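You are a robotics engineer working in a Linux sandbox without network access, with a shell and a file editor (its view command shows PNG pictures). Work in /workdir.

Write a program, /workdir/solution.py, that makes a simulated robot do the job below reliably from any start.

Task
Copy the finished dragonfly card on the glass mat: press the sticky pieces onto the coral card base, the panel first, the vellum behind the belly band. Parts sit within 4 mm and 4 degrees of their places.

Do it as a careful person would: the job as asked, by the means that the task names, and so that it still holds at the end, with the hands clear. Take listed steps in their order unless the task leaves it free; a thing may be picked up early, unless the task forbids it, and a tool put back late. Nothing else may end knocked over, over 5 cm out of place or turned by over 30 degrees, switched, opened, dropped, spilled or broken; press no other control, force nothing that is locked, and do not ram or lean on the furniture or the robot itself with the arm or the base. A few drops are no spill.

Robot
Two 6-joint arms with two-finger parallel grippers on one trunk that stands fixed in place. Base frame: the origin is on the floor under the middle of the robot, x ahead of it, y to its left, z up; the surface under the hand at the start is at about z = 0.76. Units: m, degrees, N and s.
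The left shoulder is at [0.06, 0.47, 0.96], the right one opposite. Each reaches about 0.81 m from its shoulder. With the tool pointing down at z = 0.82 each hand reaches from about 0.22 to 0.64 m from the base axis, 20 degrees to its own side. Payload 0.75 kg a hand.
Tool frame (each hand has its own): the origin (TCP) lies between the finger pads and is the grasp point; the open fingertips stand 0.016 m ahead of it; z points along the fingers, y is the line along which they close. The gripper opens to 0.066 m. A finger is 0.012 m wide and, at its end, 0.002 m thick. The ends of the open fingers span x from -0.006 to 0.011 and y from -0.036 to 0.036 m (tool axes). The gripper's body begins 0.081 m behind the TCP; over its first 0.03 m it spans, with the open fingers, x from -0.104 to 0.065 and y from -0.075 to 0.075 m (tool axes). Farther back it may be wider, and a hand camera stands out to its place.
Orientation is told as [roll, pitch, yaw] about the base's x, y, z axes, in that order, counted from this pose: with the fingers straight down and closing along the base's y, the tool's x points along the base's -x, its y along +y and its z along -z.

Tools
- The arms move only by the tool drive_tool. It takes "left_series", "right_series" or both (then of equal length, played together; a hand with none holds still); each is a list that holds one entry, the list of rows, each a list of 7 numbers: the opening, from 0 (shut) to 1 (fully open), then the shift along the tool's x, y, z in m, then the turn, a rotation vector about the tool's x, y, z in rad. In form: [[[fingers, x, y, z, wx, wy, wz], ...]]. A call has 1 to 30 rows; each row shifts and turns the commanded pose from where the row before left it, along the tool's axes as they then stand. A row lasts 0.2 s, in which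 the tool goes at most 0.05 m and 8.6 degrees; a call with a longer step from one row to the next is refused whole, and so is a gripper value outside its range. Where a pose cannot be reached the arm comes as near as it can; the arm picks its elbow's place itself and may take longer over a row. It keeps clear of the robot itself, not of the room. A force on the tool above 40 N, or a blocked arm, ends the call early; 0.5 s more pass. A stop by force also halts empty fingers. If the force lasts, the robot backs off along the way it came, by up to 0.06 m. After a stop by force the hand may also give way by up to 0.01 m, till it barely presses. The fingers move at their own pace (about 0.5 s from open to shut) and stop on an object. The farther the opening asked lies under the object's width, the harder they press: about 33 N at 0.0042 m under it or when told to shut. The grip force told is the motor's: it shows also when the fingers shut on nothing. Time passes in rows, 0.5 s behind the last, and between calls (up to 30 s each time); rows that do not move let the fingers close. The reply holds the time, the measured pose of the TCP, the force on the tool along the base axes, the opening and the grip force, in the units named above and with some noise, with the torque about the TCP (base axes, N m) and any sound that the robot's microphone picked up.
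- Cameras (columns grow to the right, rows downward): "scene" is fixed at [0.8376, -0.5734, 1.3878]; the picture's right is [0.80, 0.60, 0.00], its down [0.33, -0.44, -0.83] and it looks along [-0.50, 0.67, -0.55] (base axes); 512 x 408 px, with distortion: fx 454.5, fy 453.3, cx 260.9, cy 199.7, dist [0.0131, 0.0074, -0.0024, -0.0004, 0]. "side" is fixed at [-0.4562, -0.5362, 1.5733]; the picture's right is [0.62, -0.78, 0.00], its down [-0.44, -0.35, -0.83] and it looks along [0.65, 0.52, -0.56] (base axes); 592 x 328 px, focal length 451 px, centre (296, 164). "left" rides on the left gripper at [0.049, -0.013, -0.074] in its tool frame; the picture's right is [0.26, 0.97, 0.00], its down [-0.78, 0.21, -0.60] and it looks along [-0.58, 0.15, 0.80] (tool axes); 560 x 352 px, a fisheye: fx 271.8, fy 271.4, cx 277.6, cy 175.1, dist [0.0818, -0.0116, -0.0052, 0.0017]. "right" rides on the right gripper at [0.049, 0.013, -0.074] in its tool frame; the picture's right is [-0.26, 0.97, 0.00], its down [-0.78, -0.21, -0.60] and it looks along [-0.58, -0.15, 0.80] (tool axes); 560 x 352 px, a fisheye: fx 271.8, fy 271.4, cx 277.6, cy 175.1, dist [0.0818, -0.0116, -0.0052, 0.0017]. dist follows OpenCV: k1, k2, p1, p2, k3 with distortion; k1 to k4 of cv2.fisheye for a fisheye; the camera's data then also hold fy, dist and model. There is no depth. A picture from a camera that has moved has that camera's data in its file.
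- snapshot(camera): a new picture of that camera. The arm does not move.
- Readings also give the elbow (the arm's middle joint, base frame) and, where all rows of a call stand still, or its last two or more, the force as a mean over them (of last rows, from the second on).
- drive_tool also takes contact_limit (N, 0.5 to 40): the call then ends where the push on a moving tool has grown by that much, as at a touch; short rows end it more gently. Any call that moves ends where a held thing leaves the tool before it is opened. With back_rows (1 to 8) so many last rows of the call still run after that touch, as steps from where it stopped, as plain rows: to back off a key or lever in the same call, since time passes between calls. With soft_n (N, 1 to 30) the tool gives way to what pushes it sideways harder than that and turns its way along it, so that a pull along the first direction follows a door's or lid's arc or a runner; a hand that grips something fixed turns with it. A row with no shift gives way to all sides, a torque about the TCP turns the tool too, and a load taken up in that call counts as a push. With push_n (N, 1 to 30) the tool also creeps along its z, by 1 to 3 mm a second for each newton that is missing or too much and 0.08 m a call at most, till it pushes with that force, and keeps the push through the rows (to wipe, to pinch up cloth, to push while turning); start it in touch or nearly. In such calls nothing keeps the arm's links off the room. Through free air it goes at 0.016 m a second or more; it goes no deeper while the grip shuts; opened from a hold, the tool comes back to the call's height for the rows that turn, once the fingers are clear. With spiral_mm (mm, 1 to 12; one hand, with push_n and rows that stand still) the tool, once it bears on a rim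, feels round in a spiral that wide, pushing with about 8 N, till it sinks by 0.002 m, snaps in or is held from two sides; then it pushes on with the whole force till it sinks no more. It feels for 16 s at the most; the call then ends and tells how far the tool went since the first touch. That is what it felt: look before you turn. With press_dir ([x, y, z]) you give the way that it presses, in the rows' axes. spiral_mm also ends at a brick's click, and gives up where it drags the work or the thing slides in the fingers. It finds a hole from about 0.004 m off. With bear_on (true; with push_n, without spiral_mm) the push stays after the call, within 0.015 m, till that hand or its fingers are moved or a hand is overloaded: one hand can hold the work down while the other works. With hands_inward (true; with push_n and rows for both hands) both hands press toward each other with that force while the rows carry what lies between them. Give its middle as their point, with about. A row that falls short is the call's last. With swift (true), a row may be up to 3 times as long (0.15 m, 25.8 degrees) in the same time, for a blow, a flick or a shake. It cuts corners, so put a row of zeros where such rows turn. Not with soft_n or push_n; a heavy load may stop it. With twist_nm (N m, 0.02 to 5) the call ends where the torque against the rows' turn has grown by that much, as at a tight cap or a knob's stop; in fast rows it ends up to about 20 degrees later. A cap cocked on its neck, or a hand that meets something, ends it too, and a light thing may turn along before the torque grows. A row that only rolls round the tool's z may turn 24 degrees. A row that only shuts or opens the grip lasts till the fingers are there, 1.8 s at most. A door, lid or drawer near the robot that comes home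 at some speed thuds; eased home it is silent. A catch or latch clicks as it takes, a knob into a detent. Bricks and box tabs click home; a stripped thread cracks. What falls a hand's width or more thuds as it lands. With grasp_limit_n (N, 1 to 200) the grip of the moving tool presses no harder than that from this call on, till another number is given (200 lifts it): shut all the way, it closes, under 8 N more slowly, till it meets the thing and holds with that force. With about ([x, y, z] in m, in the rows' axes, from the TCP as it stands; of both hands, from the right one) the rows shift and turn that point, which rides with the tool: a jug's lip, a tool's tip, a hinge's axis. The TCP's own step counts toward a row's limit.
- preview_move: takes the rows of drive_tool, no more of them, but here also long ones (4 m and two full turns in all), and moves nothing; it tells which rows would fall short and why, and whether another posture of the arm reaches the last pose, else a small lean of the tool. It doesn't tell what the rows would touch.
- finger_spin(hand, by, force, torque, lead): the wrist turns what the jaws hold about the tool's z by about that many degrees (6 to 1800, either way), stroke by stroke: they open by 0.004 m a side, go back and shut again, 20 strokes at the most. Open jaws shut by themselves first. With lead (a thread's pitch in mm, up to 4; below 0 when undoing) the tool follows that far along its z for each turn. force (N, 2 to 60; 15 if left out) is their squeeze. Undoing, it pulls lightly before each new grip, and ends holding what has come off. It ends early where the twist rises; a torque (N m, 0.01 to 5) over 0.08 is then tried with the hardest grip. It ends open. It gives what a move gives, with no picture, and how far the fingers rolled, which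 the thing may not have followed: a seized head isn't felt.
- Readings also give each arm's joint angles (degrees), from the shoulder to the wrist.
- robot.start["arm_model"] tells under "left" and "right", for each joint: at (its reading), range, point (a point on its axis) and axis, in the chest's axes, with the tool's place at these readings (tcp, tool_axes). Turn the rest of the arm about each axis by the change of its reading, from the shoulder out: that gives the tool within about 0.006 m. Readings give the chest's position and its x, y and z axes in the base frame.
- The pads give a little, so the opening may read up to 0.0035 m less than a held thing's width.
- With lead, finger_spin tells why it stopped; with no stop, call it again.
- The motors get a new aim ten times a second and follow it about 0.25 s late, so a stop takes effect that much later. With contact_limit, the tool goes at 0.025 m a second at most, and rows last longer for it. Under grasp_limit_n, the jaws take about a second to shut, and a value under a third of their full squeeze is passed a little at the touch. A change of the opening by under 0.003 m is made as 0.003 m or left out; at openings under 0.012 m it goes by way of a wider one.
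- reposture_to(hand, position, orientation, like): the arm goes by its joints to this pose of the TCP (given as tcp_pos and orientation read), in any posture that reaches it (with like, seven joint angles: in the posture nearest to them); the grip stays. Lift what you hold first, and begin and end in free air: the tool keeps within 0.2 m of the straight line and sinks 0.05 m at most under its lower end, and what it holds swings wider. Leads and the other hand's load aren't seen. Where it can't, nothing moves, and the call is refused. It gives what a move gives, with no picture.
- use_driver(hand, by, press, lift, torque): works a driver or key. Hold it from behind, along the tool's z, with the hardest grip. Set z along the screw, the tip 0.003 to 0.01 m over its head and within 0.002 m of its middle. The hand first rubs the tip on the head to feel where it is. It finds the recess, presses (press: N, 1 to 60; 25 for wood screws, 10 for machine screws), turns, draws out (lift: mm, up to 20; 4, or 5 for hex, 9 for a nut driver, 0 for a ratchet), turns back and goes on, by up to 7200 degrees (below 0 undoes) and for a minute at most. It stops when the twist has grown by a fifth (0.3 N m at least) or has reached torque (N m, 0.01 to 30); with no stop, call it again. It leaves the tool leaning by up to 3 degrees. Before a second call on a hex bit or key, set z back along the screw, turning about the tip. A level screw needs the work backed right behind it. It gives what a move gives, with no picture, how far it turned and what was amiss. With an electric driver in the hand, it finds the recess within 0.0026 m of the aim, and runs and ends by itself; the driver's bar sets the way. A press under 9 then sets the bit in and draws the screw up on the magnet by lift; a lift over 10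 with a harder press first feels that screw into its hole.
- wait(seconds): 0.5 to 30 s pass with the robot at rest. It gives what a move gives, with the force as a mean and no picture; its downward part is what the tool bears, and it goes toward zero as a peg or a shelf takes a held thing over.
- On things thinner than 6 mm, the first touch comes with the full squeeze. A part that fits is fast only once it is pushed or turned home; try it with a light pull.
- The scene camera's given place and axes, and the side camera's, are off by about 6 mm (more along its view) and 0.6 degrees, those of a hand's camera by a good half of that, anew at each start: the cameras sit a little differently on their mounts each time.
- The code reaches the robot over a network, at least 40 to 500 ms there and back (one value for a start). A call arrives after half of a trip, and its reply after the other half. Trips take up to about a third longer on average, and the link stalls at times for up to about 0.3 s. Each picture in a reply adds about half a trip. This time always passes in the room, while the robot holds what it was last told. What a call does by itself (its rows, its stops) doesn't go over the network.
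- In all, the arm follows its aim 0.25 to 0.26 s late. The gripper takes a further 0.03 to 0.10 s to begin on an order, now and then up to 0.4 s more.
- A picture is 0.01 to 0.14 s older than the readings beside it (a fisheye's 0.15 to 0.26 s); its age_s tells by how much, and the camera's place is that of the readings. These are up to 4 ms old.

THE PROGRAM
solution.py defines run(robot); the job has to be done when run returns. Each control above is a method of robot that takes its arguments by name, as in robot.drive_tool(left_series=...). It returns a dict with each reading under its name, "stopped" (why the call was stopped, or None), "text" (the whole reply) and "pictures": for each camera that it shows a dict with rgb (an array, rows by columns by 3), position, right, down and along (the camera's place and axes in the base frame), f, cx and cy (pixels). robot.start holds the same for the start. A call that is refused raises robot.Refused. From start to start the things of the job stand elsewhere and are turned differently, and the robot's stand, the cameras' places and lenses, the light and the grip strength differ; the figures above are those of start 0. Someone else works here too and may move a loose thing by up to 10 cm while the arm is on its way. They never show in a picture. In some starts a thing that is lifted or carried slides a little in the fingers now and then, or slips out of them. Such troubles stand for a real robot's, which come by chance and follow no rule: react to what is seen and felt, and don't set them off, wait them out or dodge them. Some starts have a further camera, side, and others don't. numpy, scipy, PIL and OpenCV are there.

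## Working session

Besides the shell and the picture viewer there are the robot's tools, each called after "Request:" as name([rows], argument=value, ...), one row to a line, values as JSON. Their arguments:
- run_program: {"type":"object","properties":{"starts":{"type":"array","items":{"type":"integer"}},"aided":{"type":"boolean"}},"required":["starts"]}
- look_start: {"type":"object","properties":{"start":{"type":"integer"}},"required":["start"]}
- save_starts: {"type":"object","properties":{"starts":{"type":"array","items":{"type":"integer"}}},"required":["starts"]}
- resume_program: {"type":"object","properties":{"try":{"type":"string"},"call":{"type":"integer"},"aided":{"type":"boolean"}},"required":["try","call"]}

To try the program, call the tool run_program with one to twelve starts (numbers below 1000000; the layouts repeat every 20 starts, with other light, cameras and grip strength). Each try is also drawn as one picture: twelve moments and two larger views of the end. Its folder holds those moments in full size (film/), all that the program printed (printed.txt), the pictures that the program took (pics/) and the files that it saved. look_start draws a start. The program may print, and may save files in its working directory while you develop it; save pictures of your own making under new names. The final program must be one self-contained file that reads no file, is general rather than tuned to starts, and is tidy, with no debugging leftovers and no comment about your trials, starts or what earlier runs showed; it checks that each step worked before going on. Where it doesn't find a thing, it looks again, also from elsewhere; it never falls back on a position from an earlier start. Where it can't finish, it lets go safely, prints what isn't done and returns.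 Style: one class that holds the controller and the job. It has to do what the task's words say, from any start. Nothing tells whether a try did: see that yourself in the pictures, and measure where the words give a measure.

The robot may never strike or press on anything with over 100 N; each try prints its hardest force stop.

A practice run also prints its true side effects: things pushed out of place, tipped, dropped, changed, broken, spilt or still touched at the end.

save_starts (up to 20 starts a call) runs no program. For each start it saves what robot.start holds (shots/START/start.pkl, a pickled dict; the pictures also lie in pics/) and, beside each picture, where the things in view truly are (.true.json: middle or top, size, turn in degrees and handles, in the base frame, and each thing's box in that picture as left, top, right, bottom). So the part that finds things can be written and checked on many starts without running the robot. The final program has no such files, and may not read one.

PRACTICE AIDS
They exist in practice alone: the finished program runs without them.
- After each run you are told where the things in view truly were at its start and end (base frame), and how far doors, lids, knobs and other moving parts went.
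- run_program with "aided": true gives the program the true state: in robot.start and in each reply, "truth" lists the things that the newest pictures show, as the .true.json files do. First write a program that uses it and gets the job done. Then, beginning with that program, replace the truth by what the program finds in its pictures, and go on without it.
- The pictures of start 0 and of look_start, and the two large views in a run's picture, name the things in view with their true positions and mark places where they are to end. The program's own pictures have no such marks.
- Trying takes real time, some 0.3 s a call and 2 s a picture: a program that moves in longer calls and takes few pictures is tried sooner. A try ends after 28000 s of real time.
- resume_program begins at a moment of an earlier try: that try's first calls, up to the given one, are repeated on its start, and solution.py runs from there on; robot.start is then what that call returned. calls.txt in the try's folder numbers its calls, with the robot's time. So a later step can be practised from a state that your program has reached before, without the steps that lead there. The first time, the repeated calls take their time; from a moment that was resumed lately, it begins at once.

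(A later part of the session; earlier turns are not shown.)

Request:
run_program(starts=[100,101,102,103,104,105,106,107,108,109,110,111], aided=false)

```text
start 100: the program ran to its end; ended at 934 s after 440 calls; force stops 0; side effects: none; picture: runs/059_start100/film.png
truly, at the start (base frame, m): embossed coral panel middle [0.377, 0.284, 0.799], turned -90.0 degrees; vellum strip middle [0.296, -0.127, 0.782], turned -95.0 degrees; pearled belly band middle [0.351, -0.132, 0.783], turned -95.0 degrees; sentiment label middle [0.401, -0.192, 0.783], turned -95.0 degrees; die-cut butterfly middle [0.312, -0.227, 0.784], turned -95.0 degrees; small dragonfly middle [0.45, -0.194, 0.784], turned -95.0 degrees; large dragonfly middle [0.432, -0.088, 0.784], turned -95.0 degrees; coral card base middle [0.385, 0.1, 0.777], turned -90.0 degrees; card platform middle [0.385, 0.1, 0.769], turned -90.0 degrees; panel board middle [0.377, 0.284, 0.779], turned -90.0 degrees; topper board middle [0.371, -0.134, 0.771], turned -95.0 degrees; yellow blending tool middle [0.56, -0.255, 0.796], turned -90.0 degrees; wooden stamp middle [0.535, -0.355, 0.772], turned -82.0 degrees; pink dye pad lid middle [0.586, -0.105, 0.778], turned -67.0 degrees; coral dye pad lid middle [0.602, -0.143, 0.778], turned -67.0 degrees; pink dye ink pad middle [0.586, -0.105, 0.773], turned -67.0 degrees
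truly, at the end (base frame, m): embossed coral panel middle [0.385, 0.093, 0.779], turned -90.0 degrees; vellum strip middle [0.341, 0.097, 0.78], turned -91.0 degrees; pearled belly band middle [0.342, 0.097, 0.781], turned -89.0 degrees; sentiment label middle [0.434, 0.064, 0.781], turned -91.0 degrees; die-cut butterfly middle [0.441, 0.13, 0.782], turned -89.0 degrees; small dragonfly middle [0.397, 0.066, 0.782], turned -89.0 degrees; large dragonfly middle [0.356, 0.127, 0.783], turned -89.0 degrees; topper board middle [0.372, -0.133, 0.771], turned -96.0 degrees; panel board middle [0.377, 0.284, 0.779], turned -90.0 degrees; pink dye pad lid middle [0.586, -0.105, 0.778], turned -67.0 degrees; coral card base middle [0.385, 0.098, 0.777], turned -90.0 degrees; pink dye ink pad middle [0.586, -0.105, 0.773], turned -67.0 degrees; card platform middle [0.385, 0.098, 0.769], turned -90.0 degrees; yellow blending tool middle [0.56, -0.255, 0.796], turned -90.0 degrees; coral dye pad lid middle [0.602, -0.143, 0.778], turned -67.0 degrees; coral dye ink pad middle [0.602, -0.143, 0.773], turned -67.0 degrees
truly, parts that move: leaf folder flap turns from 0 (shut) to 178 (open) degrees: -0 at the start, -0 to -0 on the way, -0 at the end; orange card flap turns from 0 (shut) to 178 (open) degrees: -0 at the start, -0 to -0 on the way, -0 at the end; peach card blank front turns from 0 (shut) to 178 (open) degrees: 2.4 at the start, 2.4 to 2.4 on the way, 2.4 at the end; flower folder flap turns from 0 (shut) to 178 (open) degrees: -0 at the start, -0 to -0 on the way, -0 at the end; dragonfly greeting card front turns from 0 (shut) to 178 (open) degrees: -0 at the start, -0 to -0 on the way, -0 at the end
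The card is finished.

start 101: the program ran to its end; ended at 994 s after 484 calls; force stops 0; side effects: none; picture: runs/059_start101/film.png
truly, at the start (base frame, m): embossed coral panel middle [0.385, 0.287, 0.799], turned -83.0 degrees; vellum strip middle [0.281, -0.165, 0.782], turned -86.0 degrees; pearled belly band middle [0.336, -0.161, 0.783], turned -86.0 degrees; sentiment label middle [0.395, -0.212, 0.783], turned -86.0 degrees; die-cut butterfly middle [0.313, -0.261, 0.784], turned -86.0 degrees; small dragonfly middle [0.444, -0.206, 0.784], turned -86.0 degrees; large dragonfly middle [0.408, -0.104, 0.784], turned -86.0 degrees; topper board middle [0.356, -0.159, 0.771], turned -86.0 degrees; coral card base middle [0.385, 0.1, 0.777], turned -90.0 degrees; card platform middle [0.385, 0.1, 0.769], turned -90.0 degrees; yellow blending tool middle [0.56, -0.255, 0.796], turned -90.0 degrees; panel board middle [0.385, 0.287, 0.779], turned -83.0 degrees; pink dye pad lid middle [0.591, -0.114, 0.778], turned -67.0 degrees; pink dye ink pad middle [0.591, -0.114, 0.773], turned -67.0 degrees; coral dye pad lid middle [0.607, -0.152, 0.778], turned -67.0 degrees; coral dye ink pad middle [0.607, -0.152, 0.773], turned -67.0 degrees
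truly, at the end (base frame, m): embossed coral panel middle [0.386, 0.095, 0.779], turned -91.0 degrees; vellum strip middle [0.341, 0.097, 0.78], turned -90.0 degrees; pearled belly band middle [0.341, 0.097, 0.781], turned -90.0 degrees; sentiment label middle [0.435, 0.063, 0.781], turned -90.0 degrees; die-cut butterfly middle [0.441, 0.129, 0.782], turned -88.0 degrees; small dragonfly middle [0.396, 0.066, 0.782], turned -89.0 degrees; large dragonfly middle [0.356, 0.127, 0.784], turned -90.0 degrees; topper board middle [0.354, -0.159, 0.771], turned -86.0 degrees; panel board middle [0.385, 0.287, 0.779], turned -83.0 degrees; coral card base middle [0.384, 0.098, 0.777], turned -90.0 degrees; pink dye pad lid middle [0.591, -0.114, 0.778], turned -67.0 degrees; card platform middle [0.385, 0.099, 0.769], turned -90.0 degrees; yellow blending tool middle [0.56, -0.255, 0.796], turned -90.0 degrees; pink dye ink pad middle [0.591, -0.114, 0.773], turned -67.0 degrees; coral dye pad lid middle [0.607, -0.152, 0.778], turned -67.0 degrees; coral dye ink pad middle [0.607, -0.152, 0.773], turned -67.0 degrees
truly, parts that move: leaf folder flap turns from 0 (shut) to 178 (open) degrees: -0 at the start, -0 to -0 on the way, -0 at the end; orange card flap turns from 0 (shut) to 178 (open) degrees: -0 at the start, -0 to -0 on the way, -0 at the end; flower folder flap turns from 0 (shut) to 178 (open) degrees: -0 at the start, -0 to -0 on the way, -0 at the end; peach card blank front turns from 0 (shut) to 178 (open) degrees: 2.4 at the start, 2.4 to 2.4 on the way, 2.4 at the end; dragonfly greeting card front turns from 0 (shut) to 178 (open) degrees: -0 at the start, -0 to -0 on the way, -0 at the end
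The card is finished.

start 102: the program ran to its end; ended at 941 s after 469 calls; force stops 0; side effects: none; picture: runs/059_start102/film.png
truly, at the start (base frame, m): embossed coral panel middle [0.349, 0.212, 0.799], turned -92.0 degrees; vellum strip middle [0.289, -0.234, 0.782], turned -91.0 degrees; pearled belly band middle [0.344, -0.235, 0.783], turned -91.0 degrees; sentiment label middle [0.398, -0.29, 0.783], turned -91.0 degrees; die-cut butterfly middle [0.312, -0.333, 0.784], turned -91.0 degrees; small dragonfly middle [0.447, -0.288, 0.784], turned -91.0 degrees; large dragonfly middle [0.42, -0.184, 0.784], turned -91.0 degrees; coral card base middle [0.385, 0.0, 0.777], turned -90.0 degrees; card platform middle [0.385, 0.0, 0.769], turned -90.0 degrees; topper board middle [0.364, -0.235, 0.771], turned -91.0 degrees; panel board middle [0.349, 0.212, 0.779], turned -92.0 degrees; yellow blending tool middle [0.56, -0.355, 0.796], turned -90.0 degrees; pink dye pad lid middle [0.584, -0.213, 0.778], turned -66.0 degrees; pink dye ink pad middle [0.584, -0.213, 0.773], turned -66.0 degrees; coral dye pad lid middle [0.6, -0.25, 0.778], turned -66.0 degrees; coral dye ink pad middle [0.6, -0.25, 0.773], turned -66.0 degrees
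truly, at the end (base frame, m): embossed coral panel middle [0.385, -0.001, 0.779], turned -90.0 degrees; vellum strip middle [0.339, -0.002, 0.78], turned -90.0 degrees; pearled belly band middle [0.342, -0.001, 0.781], turned -90.0 degrees; sentiment label middle [0.435, -0.037, 0.781], turned -90.0 degrees; die-cut butterfly middle [0.442, 0.028, 0.782], turned -89.0 degrees; small dragonfly middle [0.396, -0.035, 0.782], turned -89.0 degrees; large dragonfly middle [0.357, 0.028, 0.783], turned -90.0 degrees; topper board middle [0.364, -0.234, 0.771], turned -91.0 degrees; panel board middle [0.349, 0.212, 0.779], turned -92.0 degrees; pink dye pad lid middle [0.584, -0.213, 0.778], turned -66.0 degrees; pink dye ink pad middle [0.584, -0.213, 0.773], turned -66.0 degrees; coral card base middle [0.385, -0.002, 0.777], turned -90.0 degrees; yellow blending tool middle [0.56, -0.355, 0.796], turned -90.0 degrees; coral dye pad lid middle [0.6, -0.25, 0.778], turned -66.0 degrees; card platform middle [0.385, -0.002, 0.769], turned -90.0 degrees; coral dye ink pad middle [0.6, -0.25, 0.773], turned -66.0 degrees
truly, parts that move: leaf folder flap turns from 0 (shut) to 178 (open) degrees: -0 at the start, -0 to -0 on the way, -0 at the end; orange card flap turns from 0 (shut) to 178 (open) degrees: -0 at the start, -0 to -0 on the way, -0 at the end; peach card blank front turns from 0 (shut) to 178 (open) degrees: 2.4 at the start, 2.4 to 2.4 on the way, 2.4 at the end; dragonfly greeting card front turns from 0 (shut) to 178 (open) degrees: -0 at the start, -0 to -0 on the way, -0 at the end
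The card is finished.

start 103: the program ran to its end; ended at 848 s after 445 calls; force stops 0; side effects: none; picture: runs/059_start103/film.png
truly, at the start (base frame, m): embossed coral panel middle [0.361, 0.217, 0.799], turned -93.0 degrees; vellum strip middle [0.291, -0.24, 0.782], turned -82.0 degrees; pearled belly band middle [0.345, -0.233, 0.783], turned -82.0 degrees; sentiment label middle [0.407, -0.28, 0.783], turned -82.0 degrees; die-cut butterfly middle [0.329, -0.334, 0.784], turned -82.0 degrees; small dragonfly middle [0.455, -0.27, 0.784], turned -82.0 degrees; large dragonfly middle [0.413, -0.171, 0.784], turned -82.0 degrees; topper board middle [0.365, -0.23, 0.771], turned -82.0 degrees; yellow blending tool middle [0.56, -0.355, 0.796], turned -90.0 degrees; coral card base middle [0.385, 0.0, 0.777], turned -90.0 degrees; card platform middle [0.385, 0.0, 0.769], turned -90.0 degrees; pink dye pad lid middle [0.584, -0.206, 0.778], turned -67.0 degrees; coral dye pad lid middle [0.6, -0.243, 0.778], turned -67.0 degrees; wooden stamp middle [0.535, -0.455, 0.772], turned -82.0 degrees; pink dye ink pad middle [0.584, -0.206, 0.773], turned -67.0 degrees; coral dye ink pad middle [0.6, -0.243, 0.773], turned -67.0 degrees
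truly, at the end (base frame, m): embossed coral panel middle [0.384, -0.004, 0.779], turned -90.0 degrees; vellum strip middle [0.34, -0.002, 0.78], turned -90.0 degrees; pearled belly band middle [0.341, -0.002, 0.781], turned -90.0 degrees; sentiment label middle [0.432, -0.036, 0.781], turned -90.0 degrees; die-cut butterfly middle [0.44, 0.029, 0.782], turned -89.0 degrees; small dragonfly middle [0.396, -0.034, 0.782], turned -90.0 degrees; large dragonfly middle [0.358, 0.027, 0.783], turned -90.0 degrees; topper board middle [0.362, -0.229, 0.771], turned -82.0 degrees; panel board middle [0.361, 0.217, 0.779], turned -93.0 degrees; pink dye pad lid middle [0.584, -0.206, 0.778], turned -67.0 degrees; coral card base middle [0.384, -0.002, 0.777], turned -90.0 degrees; pink dye ink pad middle [0.584, -0.206, 0.773], turned -67.0 degrees; card platform middle [0.385, -0.001, 0.769], turned -90.0 degrees; yellow blending tool middle [0.56, -0.355, 0.796], turned -90.0 degrees; coral dye pad lid middle [0.6, -0.243, 0.778], turned -67.0 degrees; pink blending tool middle [0.63, -0.355, 0.796], turned -90.0 degrees
truly, parts that move: orange card flap turns from 0 (shut) to 178 (open) degrees: -0 at the start, -0 to -0 on the way, -0 at the end; leaf folder flap turns from 0 (shut) to 178 (open) degrees: -0 at the start, -0 to -0 on the way, -0 at the end; peach card blank front turns from 0 (shut) to 178 (open) degrees: 2.4 at the start, 2.4 to 2.4 on the way, 2.4 at the end; dragonfly greeting card front turns from 0 (shut) to 178 (open) degrees: -0 at the start, -0 to -0 on the way, -0 at the end
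The card is finished.

start 104: the program ran to its end; ended at 1006 s after 438 calls; force stops 0; side effects: none; picture: runs/059_start104/film.png
truly, at the start (base frame, m): embossed coral panel middle [0.421, 0.171, 0.799], turned -90.0 degrees; vellum strip middle [0.335, -0.246, 0.782], turned -92.0 degrees; pearled belly band middle [0.39, -0.248, 0.783], turned -92.0 degrees; sentiment label middle [0.443, -0.304, 0.783], turned -92.0 degrees; die-cut butterfly middle [0.357, -0.345, 0.784], turned -92.0 degrees; small dragonfly middle [0.492, -0.303, 0.784], turned -92.0 degrees; large dragonfly middle [0.467, -0.198, 0.784], turned -92.0 degrees; coral card base middle [0.435, 0.0, 0.777], turned -90.0 degrees; card platform middle [0.435, 0.0, 0.769], turned -90.0 degrees; panel board middle [0.421, 0.171, 0.779], turned -90.0 degrees; topper board middle [0.41, -0.248, 0.771], turned -92.0 degrees; yellow blending tool middle [0.61, -0.355, 0.796], turned -90.0 degrees; wooden stamp middle [0.585, -0.455, 0.772], turned -82.0 degrees; pink dye pad lid middle [0.651, -0.215, 0.778], turned -66.0 degrees; coral dye pad lid middle [0.667, -0.253, 0.778], turned -66.0 degrees; pink blending tool middle [0.68, -0.355, 0.796], turned -90.0 degrees
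truly, at the end (base frame, m): embossed coral panel middle [0.433, -0.004, 0.779], turned -90.0 degrees; vellum strip middle [0.391, -0.002, 0.78], turned -90.0 degrees; pearled belly band middle [0.391, -0.002, 0.781], turned -90.0 degrees; sentiment label middle [0.483, -0.036, 0.781], turned -90.0 degrees; die-cut butterfly middle [0.492, 0.028, 0.782], turned -90.0 degrees; small dragonfly middle [0.445, -0.034, 0.782], turned -89.0 degrees; large dragonfly middle [0.406, 0.025, 0.783], turned -89.0 degrees; topper board middle [0.412, -0.248, 0.771], turned -91.0 degrees; panel board middle [0.421, 0.171, 0.779], turned -90.0 degrees; coral card base middle [0.434, -0.003, 0.777], turned -90.0 degrees; card platform middle [0.434, -0.002, 0.769], turned -90.0 degrees; yellow blending tool middle [0.61, -0.355, 0.796], turned -90.0 degrees; pink dye pad lid middle [0.651, -0.215, 0.778], turned -66.0 degrees; pink dye ink pad middle [0.651, -0.215, 0.773], turned -66.0 degrees; coral dye pad lid middle [0.667, -0.253, 0.778], turned -66.0 degrees; coral dye ink pad middle [0.667, -0.253, 0.773], turned -66.0 degrees
truly, parts that move: orange card flap turns from 0 (shut) to 178 (open) degrees: -0 at the start, -0 to -0 on the way, -0 at the end; peach card blank front turns from 0 (shut) to 178 (open) degrees: 2.4 at the start, 2.4 to 2.4 on the way, 2.4 at the end; leaf folder flap turns from 0 (shut) to 178 (open) degrees: -0 at the start, -0 to -0 on the way, -0 at the end; flower folder flap turns from 0 (shut) to 178 (open) degrees: -0 at the start, -0 to -0 on the way, -0 at the end; dragonfly greeting card front turns from 0 (shut) to 178 (open) degrees: -0 at the start, -0 to -0 on the way, -0 at the end
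The card is finished.

start 105: the program ran to its end; ended at 871 s after 443 calls; force stops 0; side effects: none; picture: runs/059_start105/film.png
truly, at the start (base frame, m): embossed coral panel middle [0.362, 0.301, 0.799], turned -93.0 degrees; vellum strip middle [0.291, -0.137, 0.782], turned -91.0 degrees; pearled belly band middle [0.346, -0.138, 0.783], turned -91.0 degrees; sentiment label middle [0.4, -0.195, 0.783], turned -91.0 degrees; die-cut butterfly middle [0.314, -0.236, 0.784], turned -91.0 degrees; small dragonfly middle [0.449, -0.194, 0.784], turned -91.0 degrees; large dragonfly middle [0.424, -0.089, 0.784], turned -91.0 degrees; coral card base middle [0.385, 0.1, 0.777], turned -90.0 degrees; card platform middle [0.385, 0.1, 0.769], turned -90.0 degrees; panel board middle [0.362, 0.301, 0.779], turned -93.0 degrees; topper board middle [0.366, -0.139, 0.771], turned -91.0 degrees; orange card flap middle [0.627, 0.009, 0.768], turned to -0.0 degrees (shut 0.0, open 178.0); pink dye pad lid middle [0.581, -0.122, 0.778], turned -66.0 degrees; pink dye ink pad middle [0.581, -0.122, 0.773], turned -66.0 degrees; orange greeting card middle [0.669, -0.003, 0.767], turned -111.0 degrees; yellow blending tool middle [0.56, -0.255, 0.796], turned -90.0 degrees
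truly, at the end (base frame, m): embossed coral panel middle [0.385, 0.096, 0.779], turned -91.0 degrees; vellum strip middle [0.34, 0.099, 0.78], turned -90.0 degrees; pearled belly band middle [0.341, 0.098, 0.781], turned -90.0 degrees; sentiment label middle [0.435, 0.063, 0.781], turned -90.0 degrees; die-cut butterfly middle [0.441, 0.129, 0.782], turned -89.0 degrees; small dragonfly middle [0.397, 0.066, 0.782], turned -89.0 degrees; large dragonfly middle [0.357, 0.126, 0.783], turned -90.0 degrees; topper board middle [0.366, -0.139, 0.771], turned -91.0 degrees; panel board middle [0.362, 0.301, 0.779], turned -93.0 degrees; pink dye pad lid middle [0.581, -0.122, 0.778], turned -66.0 degrees; pink dye ink pad middle [0.581, -0.122, 0.773], turned -66.0 degrees; coral card base middle [0.385, 0.098, 0.777], turned -90.0 degrees; yellow blending tool middle [0.56, -0.255, 0.796], turned -90.0 degrees; card platform middle [0.385, 0.098, 0.769], turned -90.0 degrees; coral dye pad lid middle [0.598, -0.159, 0.778], turned -66.0 degrees; coral dye ink pad middle [0.598, -0.159, 0.773], turned -66.0 degrees
truly, parts that move: orange card flap turns from 0 (shut) to 178 (open) degrees: -0 at the start, -0 to -0 on the way, -0 at the end; leaf folder flap turns from 0 (shut) to 178 (open) degrees: -0 at the start, -0 to -0 on the way, -0 at the end; flower folder flap turns from 0 (shut) to 178 (open) degrees: -0 at the start, -0 to -0 on the way, -0 at the end; peach card blank front turns from 0 (shut) to 178 (open) degrees: 2.4 at the start, 2.4 to 2.4 on the way, 2.4 at the end; dragonfly greeting card front turns from 0 (shut) to 178 (open) degrees: -0 at the start, -0 to -0 on the way, -0 at the end
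The card is finished.

start 106: the program ran to its end; ended at 1208 s after 535 calls; force stops 0; side effects: none; picture: runs/059_start106/film.png
truly, at the start (base frame, m): embossed coral panel middle [0.377, 0.312, 0.799], turned -90.0 degrees; vellum strip middle [0.284, -0.157, 0.782], turned -90.0 degrees; pearled belly band middle [0.339, -0.157, 0.783], turned -90.0 degrees; sentiment label middle [0.394, -0.212, 0.783], turned -90.0 degrees; die-cut butterfly middle [0.309, -0.255, 0.784], turned -90.0 degrees; small dragonfly middle [0.443, -0.209, 0.784], turned -90.0 degrees; large dragonfly middle [0.415, -0.105, 0.784], turned -90.0 degrees; coral card base middle [0.385, 0.1, 0.777], turned -90.0 degrees; card platform middle [0.385, 0.1, 0.769], turned -90.0 degrees; panel board middle [0.377, 0.312, 0.779], turned -90.0 degrees; topper board middle [0.359, -0.157, 0.771], turned -90.0 degrees; yellow blending tool middle [0.56, -0.255, 0.796], turned -90.0 degrees; wooden stamp middle [0.535, -0.355, 0.772], turned -82.0 degrees; pink dye pad lid middle [0.594, -0.117, 0.778], turned -65.0 degrees; coral dye pad lid middle [0.611, -0.154, 0.778], turned -65.0 degrees; pink dye ink pad middle [0.594, -0.117, 0.773], turned -65.0 degrees
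truly, at the end (base frame, m): embossed coral panel middle [0.384, 0.098, 0.779], turned -89.0 degrees; vellum strip middle [0.34, 0.099, 0.78], turned -90.0 degrees; pearled belly band middle [0.341, 0.098, 0.781], turned -90.0 degrees; sentiment label middle [0.433, 0.064, 0.781], turned -89.0 degrees; die-cut butterfly middle [0.441, 0.13, 0.782], turned -90.0 degrees; small dragonfly middle [0.396, 0.065, 0.782], turned -89.0 degrees; large dragonfly middle [0.356, 0.127, 0.783], turned -90.0 degrees; topper board middle [0.367, -0.153, 0.771], turned -92.0 degrees; panel board middle [0.377, 0.312, 0.779], turned -90.0 degrees; coral card base middle [0.385, 0.099, 0.777], turned -90.0 degrees; pink dye pad lid middle [0.594, -0.117, 0.778], turned -65.0 degrees; card platform middle [0.385, 0.099, 0.769], turned -90.0 degrees; yellow blending tool middle [0.56, -0.255, 0.796], turned -90.0 degrees; pink dye ink pad middle [0.594, -0.117, 0.773], turned -65.0 degrees; coral dye pad lid middle [0.611, -0.154, 0.778], turned -65.0 degrees; coral dye ink pad middle [0.611, -0.154, 0.773], turned -65.0 degrees
truly, parts that move: orange card flap turns from 0 (shut) to 178 (open) degrees: -0 at the start, -0 to -0 on the way, -0 at the end; leaf folder flap turns from 0 (shut) to 178 (open) degrees: -0 at the start, -0 to -0 on the way, -0 at the end; flower folder flap turns from 0 (shut) to 178 (open) degrees: -0 at the start, -0 to -0 on the way, -0 at the end; peach card blank front turns from 0 (shut) to 178 (open) degrees: 2.4 at the start, 2.4 to 2.4 on the way, 2.4 at the end; dragonfly greeting card front turns from 0 (shut) to 178 (open) degrees: -0 at the start, -0 to -0 on the way, -0 at the end
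Working on the large dragonfly: the fingers missed the large dragonfly.
Working on the large dragonfly: the fingers missed the large dragonfly.
Working on the large dragonfly: the fingers missed the large dragonfly.
Working on the label: stopped in row 20 (right hand): the held thing left the tool; the commanded pose is now the measured one.
The card is finished.

start 107: the program ran to its end; ended at 905 s after 457 calls; force stops 0; side effects: none; picture: runs/059_start107/film.png
truly, at the start (base frame, m): embossed coral panel middle [0.41, 0.285, 0.799], turned -99.0 degrees; vellum strip middle [0.341, -0.209, 0.782], turned -89.0 degrees; pearled belly band middle [0.396, -0.208, 0.783], turned -89.0 degrees; sentiment label middle [0.452, -0.262, 0.783], turned -89.0 degrees; die-cut butterfly middle [0.368, -0.307, 0.784], turned -89.0 degrees; small dragonfly middle [0.501, -0.259, 0.784], turned -89.0 degrees; large dragonfly middle [0.471, -0.155, 0.784], turned -89.0 degrees; topper board middle [0.416, -0.207, 0.771], turned -89.0 degrees; coral card base middle [0.435, 0.05, 0.777], turned -90.0 degrees; card platform middle [0.435, 0.05, 0.769], turned -90.0 degrees; yellow blending tool middle [0.61, -0.305, 0.796], turned -90.0 degrees; panel board middle [0.41, 0.285, 0.779], turned -99.0 degrees; wooden stamp middle [0.585, -0.405, 0.772], turned -82.0 degrees; pink dye pad lid middle [0.636, -0.156, 0.778], turned -68.0 degrees; pink dye ink pad middle [0.636, -0.156, 0.773], turned -68.0 degrees; coral dye pad lid middle [0.652, -0.194, 0.778], turned -68.0 degrees
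truly, at the end (base frame, m): embossed coral panel middle [0.435, 0.047, 0.779], turned -91.0 degrees; vellum strip middle [0.391, 0.049, 0.78], turned -90.0 degrees; pearled belly band middle [0.393, 0.049, 0.781], turned -90.0 degrees; sentiment label middle [0.484, 0.013, 0.781], turned -90.0 degrees; die-cut butterfly middle [0.492, 0.078, 0.782], turned -90.0 degrees; small dragonfly middle [0.447, 0.016, 0.782], turned -89.0 degrees; large dragonfly middle [0.408, 0.077, 0.784], turned -90.0 degrees; panel board middle [0.41, 0.286, 0.779], turned -99.0 degrees; topper board middle [0.417, -0.206, 0.771], turned -90.0 degrees; coral card base middle [0.436, 0.048, 0.777], turned -90.0 degrees; card platform middle [0.435, 0.049, 0.769], turned -90.0 degrees; pink dye pad lid middle [0.636, -0.156, 0.778], turned -68.0 degrees; pink dye ink pad middle [0.636, -0.156, 0.773], turned -68.0 degrees; yellow blending tool middle [0.61, -0.305, 0.796], turned -90.0 degrees; coral dye pad lid middle [0.652, -0.194, 0.778], turned -68.0 degrees; coral dye ink pad middle [0.652, -0.194, 0.773], turned -68.0 degrees
truly, parts that move: orange card flap turns from 0 (shut) to 178 (open) degrees: -0 at the start, -0 to -0 on the way, -0 at the end; leaf folder flap turns from 0 (shut) to 178 (open) degrees: -0 at the start, -0 to -0 on the way, -0 at the end; peach card blank front turns from 0 (shut) to 178 (open) degrees: 2.4 at the start, 2.4 to 2.4 on the way, 2.4 at the end; flower folder flap turns from 0 (shut) to 178 (open) degrees: -0 at the start, -0 to -0 on the way, -0 at the end; dragonfly greeting card front turns from 0 (shut) to 178 (open) degrees: -0 at the start, -0 to -0 on the way, -0 at the end
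The card is finished.

start 108: the program ran to its end; ended at 1403 s after 692 calls; force stops 0; side effects: none; picture: runs/059_start108/film.png
truly, at the start (base frame, m): embossed coral panel middle [0.387, 0.156, 0.799], turned -96.0 degrees; vellum strip middle [0.294, -0.305, 0.782], turned -81.0 degrees; pearled belly band middle [0.349, -0.296, 0.783], turned -81.0 degrees; sentiment label middle [0.412, -0.342, 0.783], turned -81.0 degrees; die-cut butterfly middle [0.335, -0.398, 0.784], turned -81.0 degrees; small dragonfly middle [0.46, -0.331, 0.784], turned -81.0 degrees; large dragonfly middle [0.415, -0.233, 0.784], turned -81.0 degrees; coral card base middle [0.385, -0.05, 0.777], turned -90.0 degrees; card platform middle [0.385, -0.05, 0.769], turned -90.0 degrees; panel board middle [0.387, 0.156, 0.779], turned -96.0 degrees; topper board middle [0.368, -0.293, 0.771], turned -81.0 degrees; yellow blending tool middle [0.56, -0.405, 0.796], turned -90.0 degrees; orange card flap middle [0.64, -0.139, 0.768], turned to -0.0 degrees (shut 0.0, open 178.0); wooden stamp middle [0.535, -0.505, 0.772], turned -82.0 degrees; dragonfly greeting card front middle [0.701, -0.014, 0.771], turned to -0.0 degrees (shut 0.0, open 178.0); leaf folder flap middle [0.66, 0.176, 0.769], turned to -0.0 degrees (shut 0.0, open 178.0)
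truly, at the end (base frame, m): embossed coral panel middle [0.384, -0.052, 0.779], turned -91.0 degrees; vellum strip middle [0.338, -0.052, 0.78], turned -90.0 degrees; pearled belly band middle [0.342, -0.051, 0.781], turned -90.0 degrees; sentiment label middle [0.433, -0.086, 0.781], turned -90.0 degrees; die-cut butterfly middle [0.34, -0.4, 0.774], turned -98.0 degrees; small dragonfly middle [0.396, -0.084, 0.782], turned -90.0 degrees; large dragonfly middle [0.357, -0.023, 0.783], turned -90.0 degrees; topper board middle [0.364, -0.291, 0.771], turned -83.0 degrees; panel board middle [0.388, 0.156, 0.779], turned -96.0 degrees; pink dye pad lid middle [0.596, -0.271, 0.778], turned -66.0 degrees; yellow blending tool middle [0.56, -0.405, 0.796], turned -90.0 degrees; coral card base middle [0.385, -0.052, 0.777], turned -90.0 degrees; pink dye ink pad middle [0.596, -0.271, 0.773], turned -66.0 degrees; card platform middle [0.385, -0.051, 0.769], turned -90.0 degrees; coral dye pad lid middle [0.613, -0.308, 0.778], turned -66.0 degrees; coral dye ink pad middle [0.613, -0.308, 0.773], turned -66.0 degrees
truly, parts that move: orange card flap turns from 0 (shut) to 178 (open) degrees: -0 at the start, -0 to -0 on the way, -0 at the end; dragonfly greeting card front turns from 0 (shut) to 178 (open) degrees: -0 at the start, -0 to -0 on the way, -0 at the end; leaf folder flap turns from 0 (shut) to 178 (open) degrees: -0 at the start, -0 to -0 on the way, -0 at the end; peach card blank front turns from 0 (shut) to 178 (open) degrees: 2.4 at the start, 2.4 to 2.4 on the way, 2.4 at the end; flower folder flap turns from 0 (shut) to 178 (open) degrees: -0 at the start, -0 to -0 on the way, -0 at the end
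Working on the butterfly: the fingers missed the butterfly.
Working on the butterfly: the butterfly was not where it had been.
Working on the butterfly: the butterfly was not where it had been.
Working on the butterfly: the butterfly was not where it had been.
Working on the butterfly: the butterfly was not where it had been.
Working on the butterfly: the butterfly was not where it had been.
Working on the butterfly: the butterfly was not where it had been.
Working on the butterfly: the fingers missed the butterfly.
Working on the butterfly: the butterfly was not where it had been.
Working on the butterfly: the butterfly was not where it had been.
Working on the butterfly: the butterfly was not where it had been.
Working on the butterfly: the butterfly was not where it had been.
Working on the butterfly: the butterfly was not where it had been.
Working on the butterfly: the butterfly was not where it had been.
Stopped: the butterfly could not be brought to its place. Not done: butterfly.

start 109: the program ran to its end; ended at 843 s after 419 calls; force stops 0; side effects: none; picture: runs/059_start109/film.png
truly, at the start (base frame, m): embossed coral panel middle [0.378, 0.287, 0.799], turned -90.0 degrees; vellum strip middle [0.29, -0.133, 0.782], turned -88.0 degrees; pearled belly band middle [0.345, -0.131, 0.783], turned -88.0 degrees; sentiment label middle [0.403, -0.183, 0.783], turned -88.0 degrees; die-cut butterfly middle [0.32, -0.23, 0.784], turned -88.0 degrees; small dragonfly middle [0.451, -0.179, 0.784], turned -88.0 degrees; large dragonfly middle [0.419, -0.076, 0.784], turned -88.0 degrees; coral card base middle [0.385, 0.1, 0.777], turned -90.0 degrees; card platform middle [0.385, 0.1, 0.769], turned -90.0 degrees; topper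 board middle [0.365, -0.13, 0.771], turned -88.0 degrees; panel board middle [0.378, 0.287, 0.779], turned -90.0 degrees; yellow blending tool middle [0.56, -0.255, 0.796], turned -90.0 degrees; pink dye pad lid middle [0.589, -0.107, 0.778], turned -66.0 degrees; pink dye ink pad middle [0.589, -0.107, 0.773], turned -66.0 degrees; coral dye pad lid middle [0.606, -0.144, 0.778], turned -66.0 degrees; orange card flap middle [0.635, 0.025, 0.768], turned to -0.0 degrees (shut 0.0, open 178.0)
truly, at the end (base frame, m): embossed coral panel middle [0.384, 0.097, 0.779], turned -89.0 degrees; vellum strip middle [0.341, 0.097, 0.78], turned -90.0 degrees; pearled belly band middle [0.341, 0.098, 0.781], turned -90.0 degrees; sentiment label middle [0.435, 0.063, 0.781], turned -90.0 degrees; die-cut butterfly middle [0.441, 0.129, 0.782], turned -90.0 degrees; small dragonfly middle [0.397, 0.065, 0.782], turned -90.0 degrees; large dragonfly middle [0.357, 0.126, 0.783], turned -90.0 degrees; topper board middle [0.366, -0.129, 0.771], turned -88.0 degrees; panel board middle [0.378, 0.287, 0.779], turned -90.0 degrees; coral card base middle [0.384, 0.098, 0.777], turned -90.0 degrees; pink dye pad lid middle [0.589, -0.107, 0.778], turned -66.0 degrees; card platform middle [0.385, 0.098, 0.769], turned -90.0 degrees; pink dye ink pad middle [0.589, -0.107, 0.773], turned -66.0 degrees; yellow blending tool middle [0.56, -0.255, 0.796], turned -90.0 degrees; coral dye pad lid middle [0.606, -0.144, 0.778], turned -66.0 degrees; coral dye ink pad middle [0.606, -0.144, 0.773], turned -66.0 degrees
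truly, parts that move: orange card flap turns from 0 (shut) to 178 (open) degrees: -0 at the start, -0 to -0 on the way, -0 at the end; leaf folder flap turns from 0 (shut) to 178 (open) degrees: -0 at the start, -0 to -0 on the way, -0 at the end; flower folder flap turns from 0 (shut) to 178 (open) degrees: -0 at the start, -0 to -0 on the way, -0 at the end; peach card blank front turns from 0 (shut) to 178 (open) degrees: 2.4 at the start, 2.4 to 2.4 on the way, 2.4 at the end; dragonfly greeting card front turns from 0 (shut) to 178 (open) degrees: -0 at the start, -0 to -0 on the way, -0 at the end
The card is finished.

start 110: the program ran to its end; ended at 1040 s after 515 calls; force stops 0; side effects: none; picture: runs/059_start110/film.png
truly, at the start (base frame, m): embossed coral panel middle [0.377, 0.118, 0.799], turned -88.0 degrees; vellum strip middle [0.283, -0.368, 0.782], turned -91.0 degrees; pearled belly band middle [0.338, -0.369, 0.783], turned -91.0 degrees; sentiment label middle [0.391, -0.425, 0.783], turned -91.0 degrees; die-cut butterfly middle [0.306, -0.467, 0.784], turned -91.0 degrees; small dragonfly middle [0.44, -0.424, 0.784], turned -91.0 degrees; large dragonfly middle [0.415, -0.319, 0.784], turned -91.0 degrees; coral card base middle [0.385, -0.1, 0.777], turned -90.0 degrees; card platform middle [0.385, -0.1, 0.769], turned -90.0 degrees; panel board middle [0.377, 0.118, 0.779], turned -88.0 degrees; topper board middle [0.358, -0.37, 0.771], turned -91.0 degrees; yellow blending tool middle [0.56, -0.455, 0.796], turned -90.0 degrees; leaf folder flap middle [0.652, 0.128, 0.769], turned to -0.0 degrees (shut 0.0, open 178.0); leaf embossing folder middle [0.652, 0.128, 0.767], turned -58.0 degrees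; orange card flap middle [0.637, -0.186, 0.768], turned to -0.0 degrees (shut 0.0, open 178.0); dragonfly greeting card front middle [0.696, -0.061, 0.771], turned to -0.0 degrees (shut 0.0, open 178.0)
truly, at the end (base frame, m): embossed coral panel middle [0.386, -0.104, 0.779], turned -89.0 degrees; vellum strip middle [0.339, -0.101, 0.78], turned -90.0 degrees; pearled belly band middle [0.342, -0.102, 0.781], turned -90.0 degrees; sentiment label middle [0.434, -0.137, 0.781], turned -90.0 degrees; die-cut butterfly middle [0.442, -0.072, 0.782], turned -88.0 degrees; small dragonfly middle [0.397, -0.134, 0.782], turned -89.0 degrees; large dragonfly middle [0.357, -0.074, 0.783], turned -90.0 degrees; panel board middle [0.377, 0.118, 0.779], turned -88.0 degrees; topper board middle [0.36, -0.369, 0.771], turned -91.0 degrees; coral card base middle [0.385, -0.102, 0.777], turned -90.0 degrees; pink dye pad lid middle [0.594, -0.319, 0.778], turned -65.0 degrees; card platform middle [0.385, -0.102, 0.769], turned -90.0 degrees; pink dye ink pad middle [0.594, -0.319, 0.773], turned -65.0 degrees; yellow blending tool middle [0.56, -0.455, 0.796], turned -90.0 degrees; coral dye pad lid middle [0.611, -0.356, 0.778], turned -65.0 degrees; coral dye ink pad middle [0.611, -0.356, 0.773], turned -65.0 degrees
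truly, parts that move: leaf folder flap turns from 0 (shut) to 178 (open) degrees: -0 at the start, -0 to -0 on the way, -0 at the end; orange card flap turns from 0 (shut) to 178 (open) degrees: -0 at the start, -0 to -0 on the way, -0 at the end; dragonfly greeting card front turns from 0 (shut) to 178 (open) degrees: -0 at the start, -0 to -0 on the way, -0 at the end; peach card blank front turns from 0 (shut) to 178 (open) degrees: 2.4 at the start, 2.4 to 2.4 on the way, 2.4 at the end; flower folder flap turns from 0 (shut) to 178 (open) degrees: -0 at the start, -0 to -0 on the way, -0 at the end
Working on the large dragonfly: stopped in row 22 (right hand): the held thing left the tool; the commanded pose is now the measured one.
Working on the large dragonfly: stopped in row 5 (right hand): the held thing left the tool; the commanded pose is now the measured one.
The card is finished.

start 111: the program ran to its end; ended at 1004 s after 457 calls; force stops 0; side effects: none; picture: runs/059_start111/film.png
truly, at the start (base frame, m): embossed coral panel middle [0.368, 0.226, 0.799], turned -93.0 degrees; vellum strip middle [0.311, -0.206, 0.782], turned -84.0 degrees; pearled belly band middle [0.366, -0.201, 0.783], turned -84.0 degrees; sentiment label middle [0.426, -0.25, 0.783], turned -84.0 degrees; die-cut butterfly middle [0.346, -0.302, 0.784], turned -84.0 degrees; small dragonfly middle [0.475, -0.243, 0.784], turned -84.0 degrees; large dragonfly middle [0.437, -0.142, 0.784], turned -84.0 degrees; coral card base middle [0.385, 0.05, 0.777], turned -90.0 degrees; card platform middle [0.385, 0.05, 0.769], turned -90.0 degrees; panel board middle [0.368, 0.226, 0.779], turned -93.0 degrees; topper board middle [0.386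, -0.199, 0.771], turned -84.0 degrees; yellow blending tool middle [0.56, -0.305, 0.796], turned -90.0 degrees; pink dye pad lid middle [0.595, -0.153, 0.778], turned -67.0 degrees; coral dye pad lid middle [0.612, -0.191, 0.778], turned -67.0 degrees; wooden stamp middle [0.535, -0.405, 0.772], turned -82.0 degrees; pink dye ink pad middle [0.595, -0.153, 0.773], turned -67.0 degrees
truly, at the end (base frame, m): embossed coral panel middle [0.385, 0.048, 0.779], turned -90.0 degrees; vellum strip middle [0.339, 0.05, 0.78], turned -90.0 degrees; pearled belly band middle [0.34, 0.05, 0.781], turned -89.0 degrees; sentiment label middle [0.433, 0.015, 0.781], turned -90.0 degrees; die-cut butterfly middle [0.443, 0.08, 0.782], turned -89.0 degrees; small dragonfly middle [0.396, 0.017, 0.782], turned -89.0 degrees; large dragonfly middle [0.358, 0.077, 0.783], turned -89.0 degrees; topper board middle [0.385, -0.198, 0.771], turned -84.0 degrees; panel board middle [0.368, 0.226, 0.779], turned -93.0 degrees; coral card base middle [0.385, 0.049, 0.777], turned -90.0 degrees; pink dye pad lid middle [0.595, -0.153, 0.778], turned -67.0 degrees; card platform middle [0.385, 0.049, 0.769], turned -90.0 degrees; yellow blending tool middle [0.56, -0.305, 0.796], turned -90.0 degrees; pink dye ink pad middle [0.595, -0.153, 0.773], turned -67.0 degrees; coral dye pad lid middle [0.612, -0.191, 0.778], turned -67.0 degrees; coral dye ink pad middle [0.612, -0.191, 0.773], turned -67.0 degrees
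truly, parts that move: orange card flap turns from 0 (shut) to 178 (open) degrees: -0 at the start, -0 to -0 on the way, -0 at the end; leaf folder flap turns from 0 (shut) to 178 (open) degrees: -0 at the start, -0 to -0 on the way, -0 at the end; peach card blank front turns from 0 (shut) to 178 (open) degrees: 2.4 at the start, 2.4 to 2.4 on the way, 2.4 at the end; flower folder flap turns from 0 (shut) to 178 (open) degrees: -0 at the start, -0 to -0 on the way, -0 at the end; dragonfly greeting card front turns from 0 (shut) to 178 (open) degrees: -0 at the start, -0 to -0 on the way, -0 at the end
The card is finished.
```

```bash
cd /workdir; ls runs/059_start100 runs/059_start100/pics | head -70 | tr '\n' ' '; echo; cat runs/059_start100/printed.txt | head -5 | cut -c1-300; sed -n 1,12p runs/059_start100/calls.txt | cut -c1-220; ls runs/059_start100/film
```

```text
runs/059_start100: calls.txt film film.png pics printed.txt solution.py  runs/059_start100/pics: 000_left.json 000_left.png 000_right.json 000_right.png 000_scene.json 000_scene.png 000_side.json 000_side.png 005_right.json 005_right.png 007_right.json 007_right.png 010_right.json 010_right.png 012_left.json 012_left.png 015_left.json 015_left.png 017_left.json 017_left.png 020_left.json 020_left.png 024_left.json 024_left.png 028_left.json 028_left.png 043_right.json 043_right.png 047_right.json 047_right.png 049_right.json 049_right.png 057_right.json 057_right.png 083_right.json 083_right.png 126_right.json 126_right.png 129_right.json 129_right.png 131_right.json 131_right.png 134_right.json 134_right.png 152_right.json 152_right.png 154_right.json 154_right.png 167_right.json 167_right.png 218_right.json 218_right.png 220_right.json 220_right.png 223_right.json 223_right.png 235_right.json 235_right.png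 237_right.json 237_right.png 248_right.json 
The card is finished.
1 1.7 s reposture_to
2 3.7 s reposture_to
3 5.5 s drive_tool
4 5.7 s snapshot
5 9.6 s drive_tool
6 9.8 s snapshot
7 13.4 s drive_tool
8 13.7 s snapshot
9 16.1 s drive_tool
10 16.4 s snapshot
11 19.6 s drive_tool
12 19.9 s snapshot
00_0s.png
01_40s.png
02_78s.png
03_105s.png
04_151s.png
05_218s.png
06_313s.png
07_436s.png
08_598s.png
09_700s.png
10_821s.png
11_934s.png
```

View /workdir/runs/059_start100/film.png

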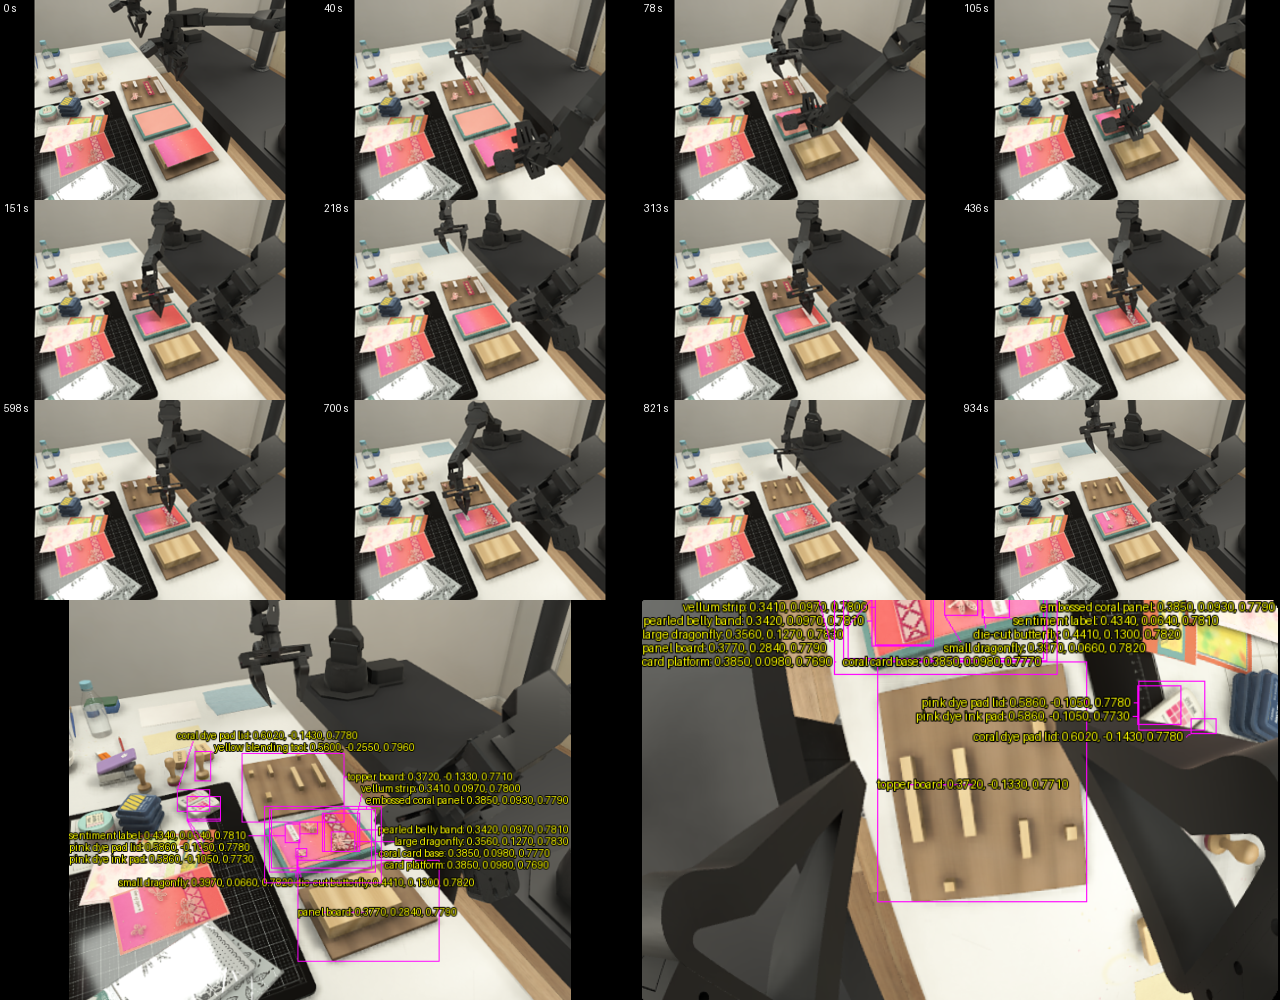

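```bash
cd /workdir && cat runs/059_start100/pics/083_right.json | cut -c1-700; echo; python - <<'EOF'
import cv2,numpy as np
ims=[cv2.resize(cv2.imread(f'/workdir/runs/059_start100/pics/{n}_right.png'),None,fx=1.4,fy=1.4,interpolation=cv2.INTER_CUBIC) for n in ('049','057','083','126')]
cv2.imwrite('/workdir/v/a.png',np.vstack([np.hstack(ims[:2]),np.hstack(ims[2:])]))
EOF
sed -n 40,76p runs/059_start100/calls.txt | tr '\n' ';' | sed 's/drive_tool/d/g'
```

```text
{"position": [0.4045, 0.0927, 0.9234], "right": [0.9601, -0.2269, -0.1633], "down": [-0.2093, -0.9706, 0.1185], "along": [-0.1854, -0.0796, -0.9794], "f": 271.8, "cx": 277.6, "cy": 175.1, "fy": 271.4, "dist": [0.0818, -0.0116, -0.0052, 0.0017], "model": "fisheye", "age_s": 0.202}

40 79.7 s d;41 81.4 s d;42 82.6 s d;43 87.4 s d;44 87.6 s snapshot;45 92.6 s d;46 96.2 s d;47 99.0 s d;48 100.8 s d;49 103.0 s d;50 104.7 s d;51 106.5 s d;52 108.3 s d;53 110.2 s d;54 113.6 s d;55 115.6 s d;56 117.7 s d;57 120.5 s d;58 127.3 s d;59 129.1 s d;60 131.4 s d;61 133.6 s d;62 134.9 s d;63 135.2 s snapshot;64 140.3 s d;65 142.3 s d;66 145.1 s d;67 147.1 s d;68 148.8 s d;69 150.6 s d;70 152.3 s d;71 154.1 s d;72 155.9 s d;73 157.9 s d;74 160.1 s wait;75 162.3 s d;76 164.4 s d;
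```

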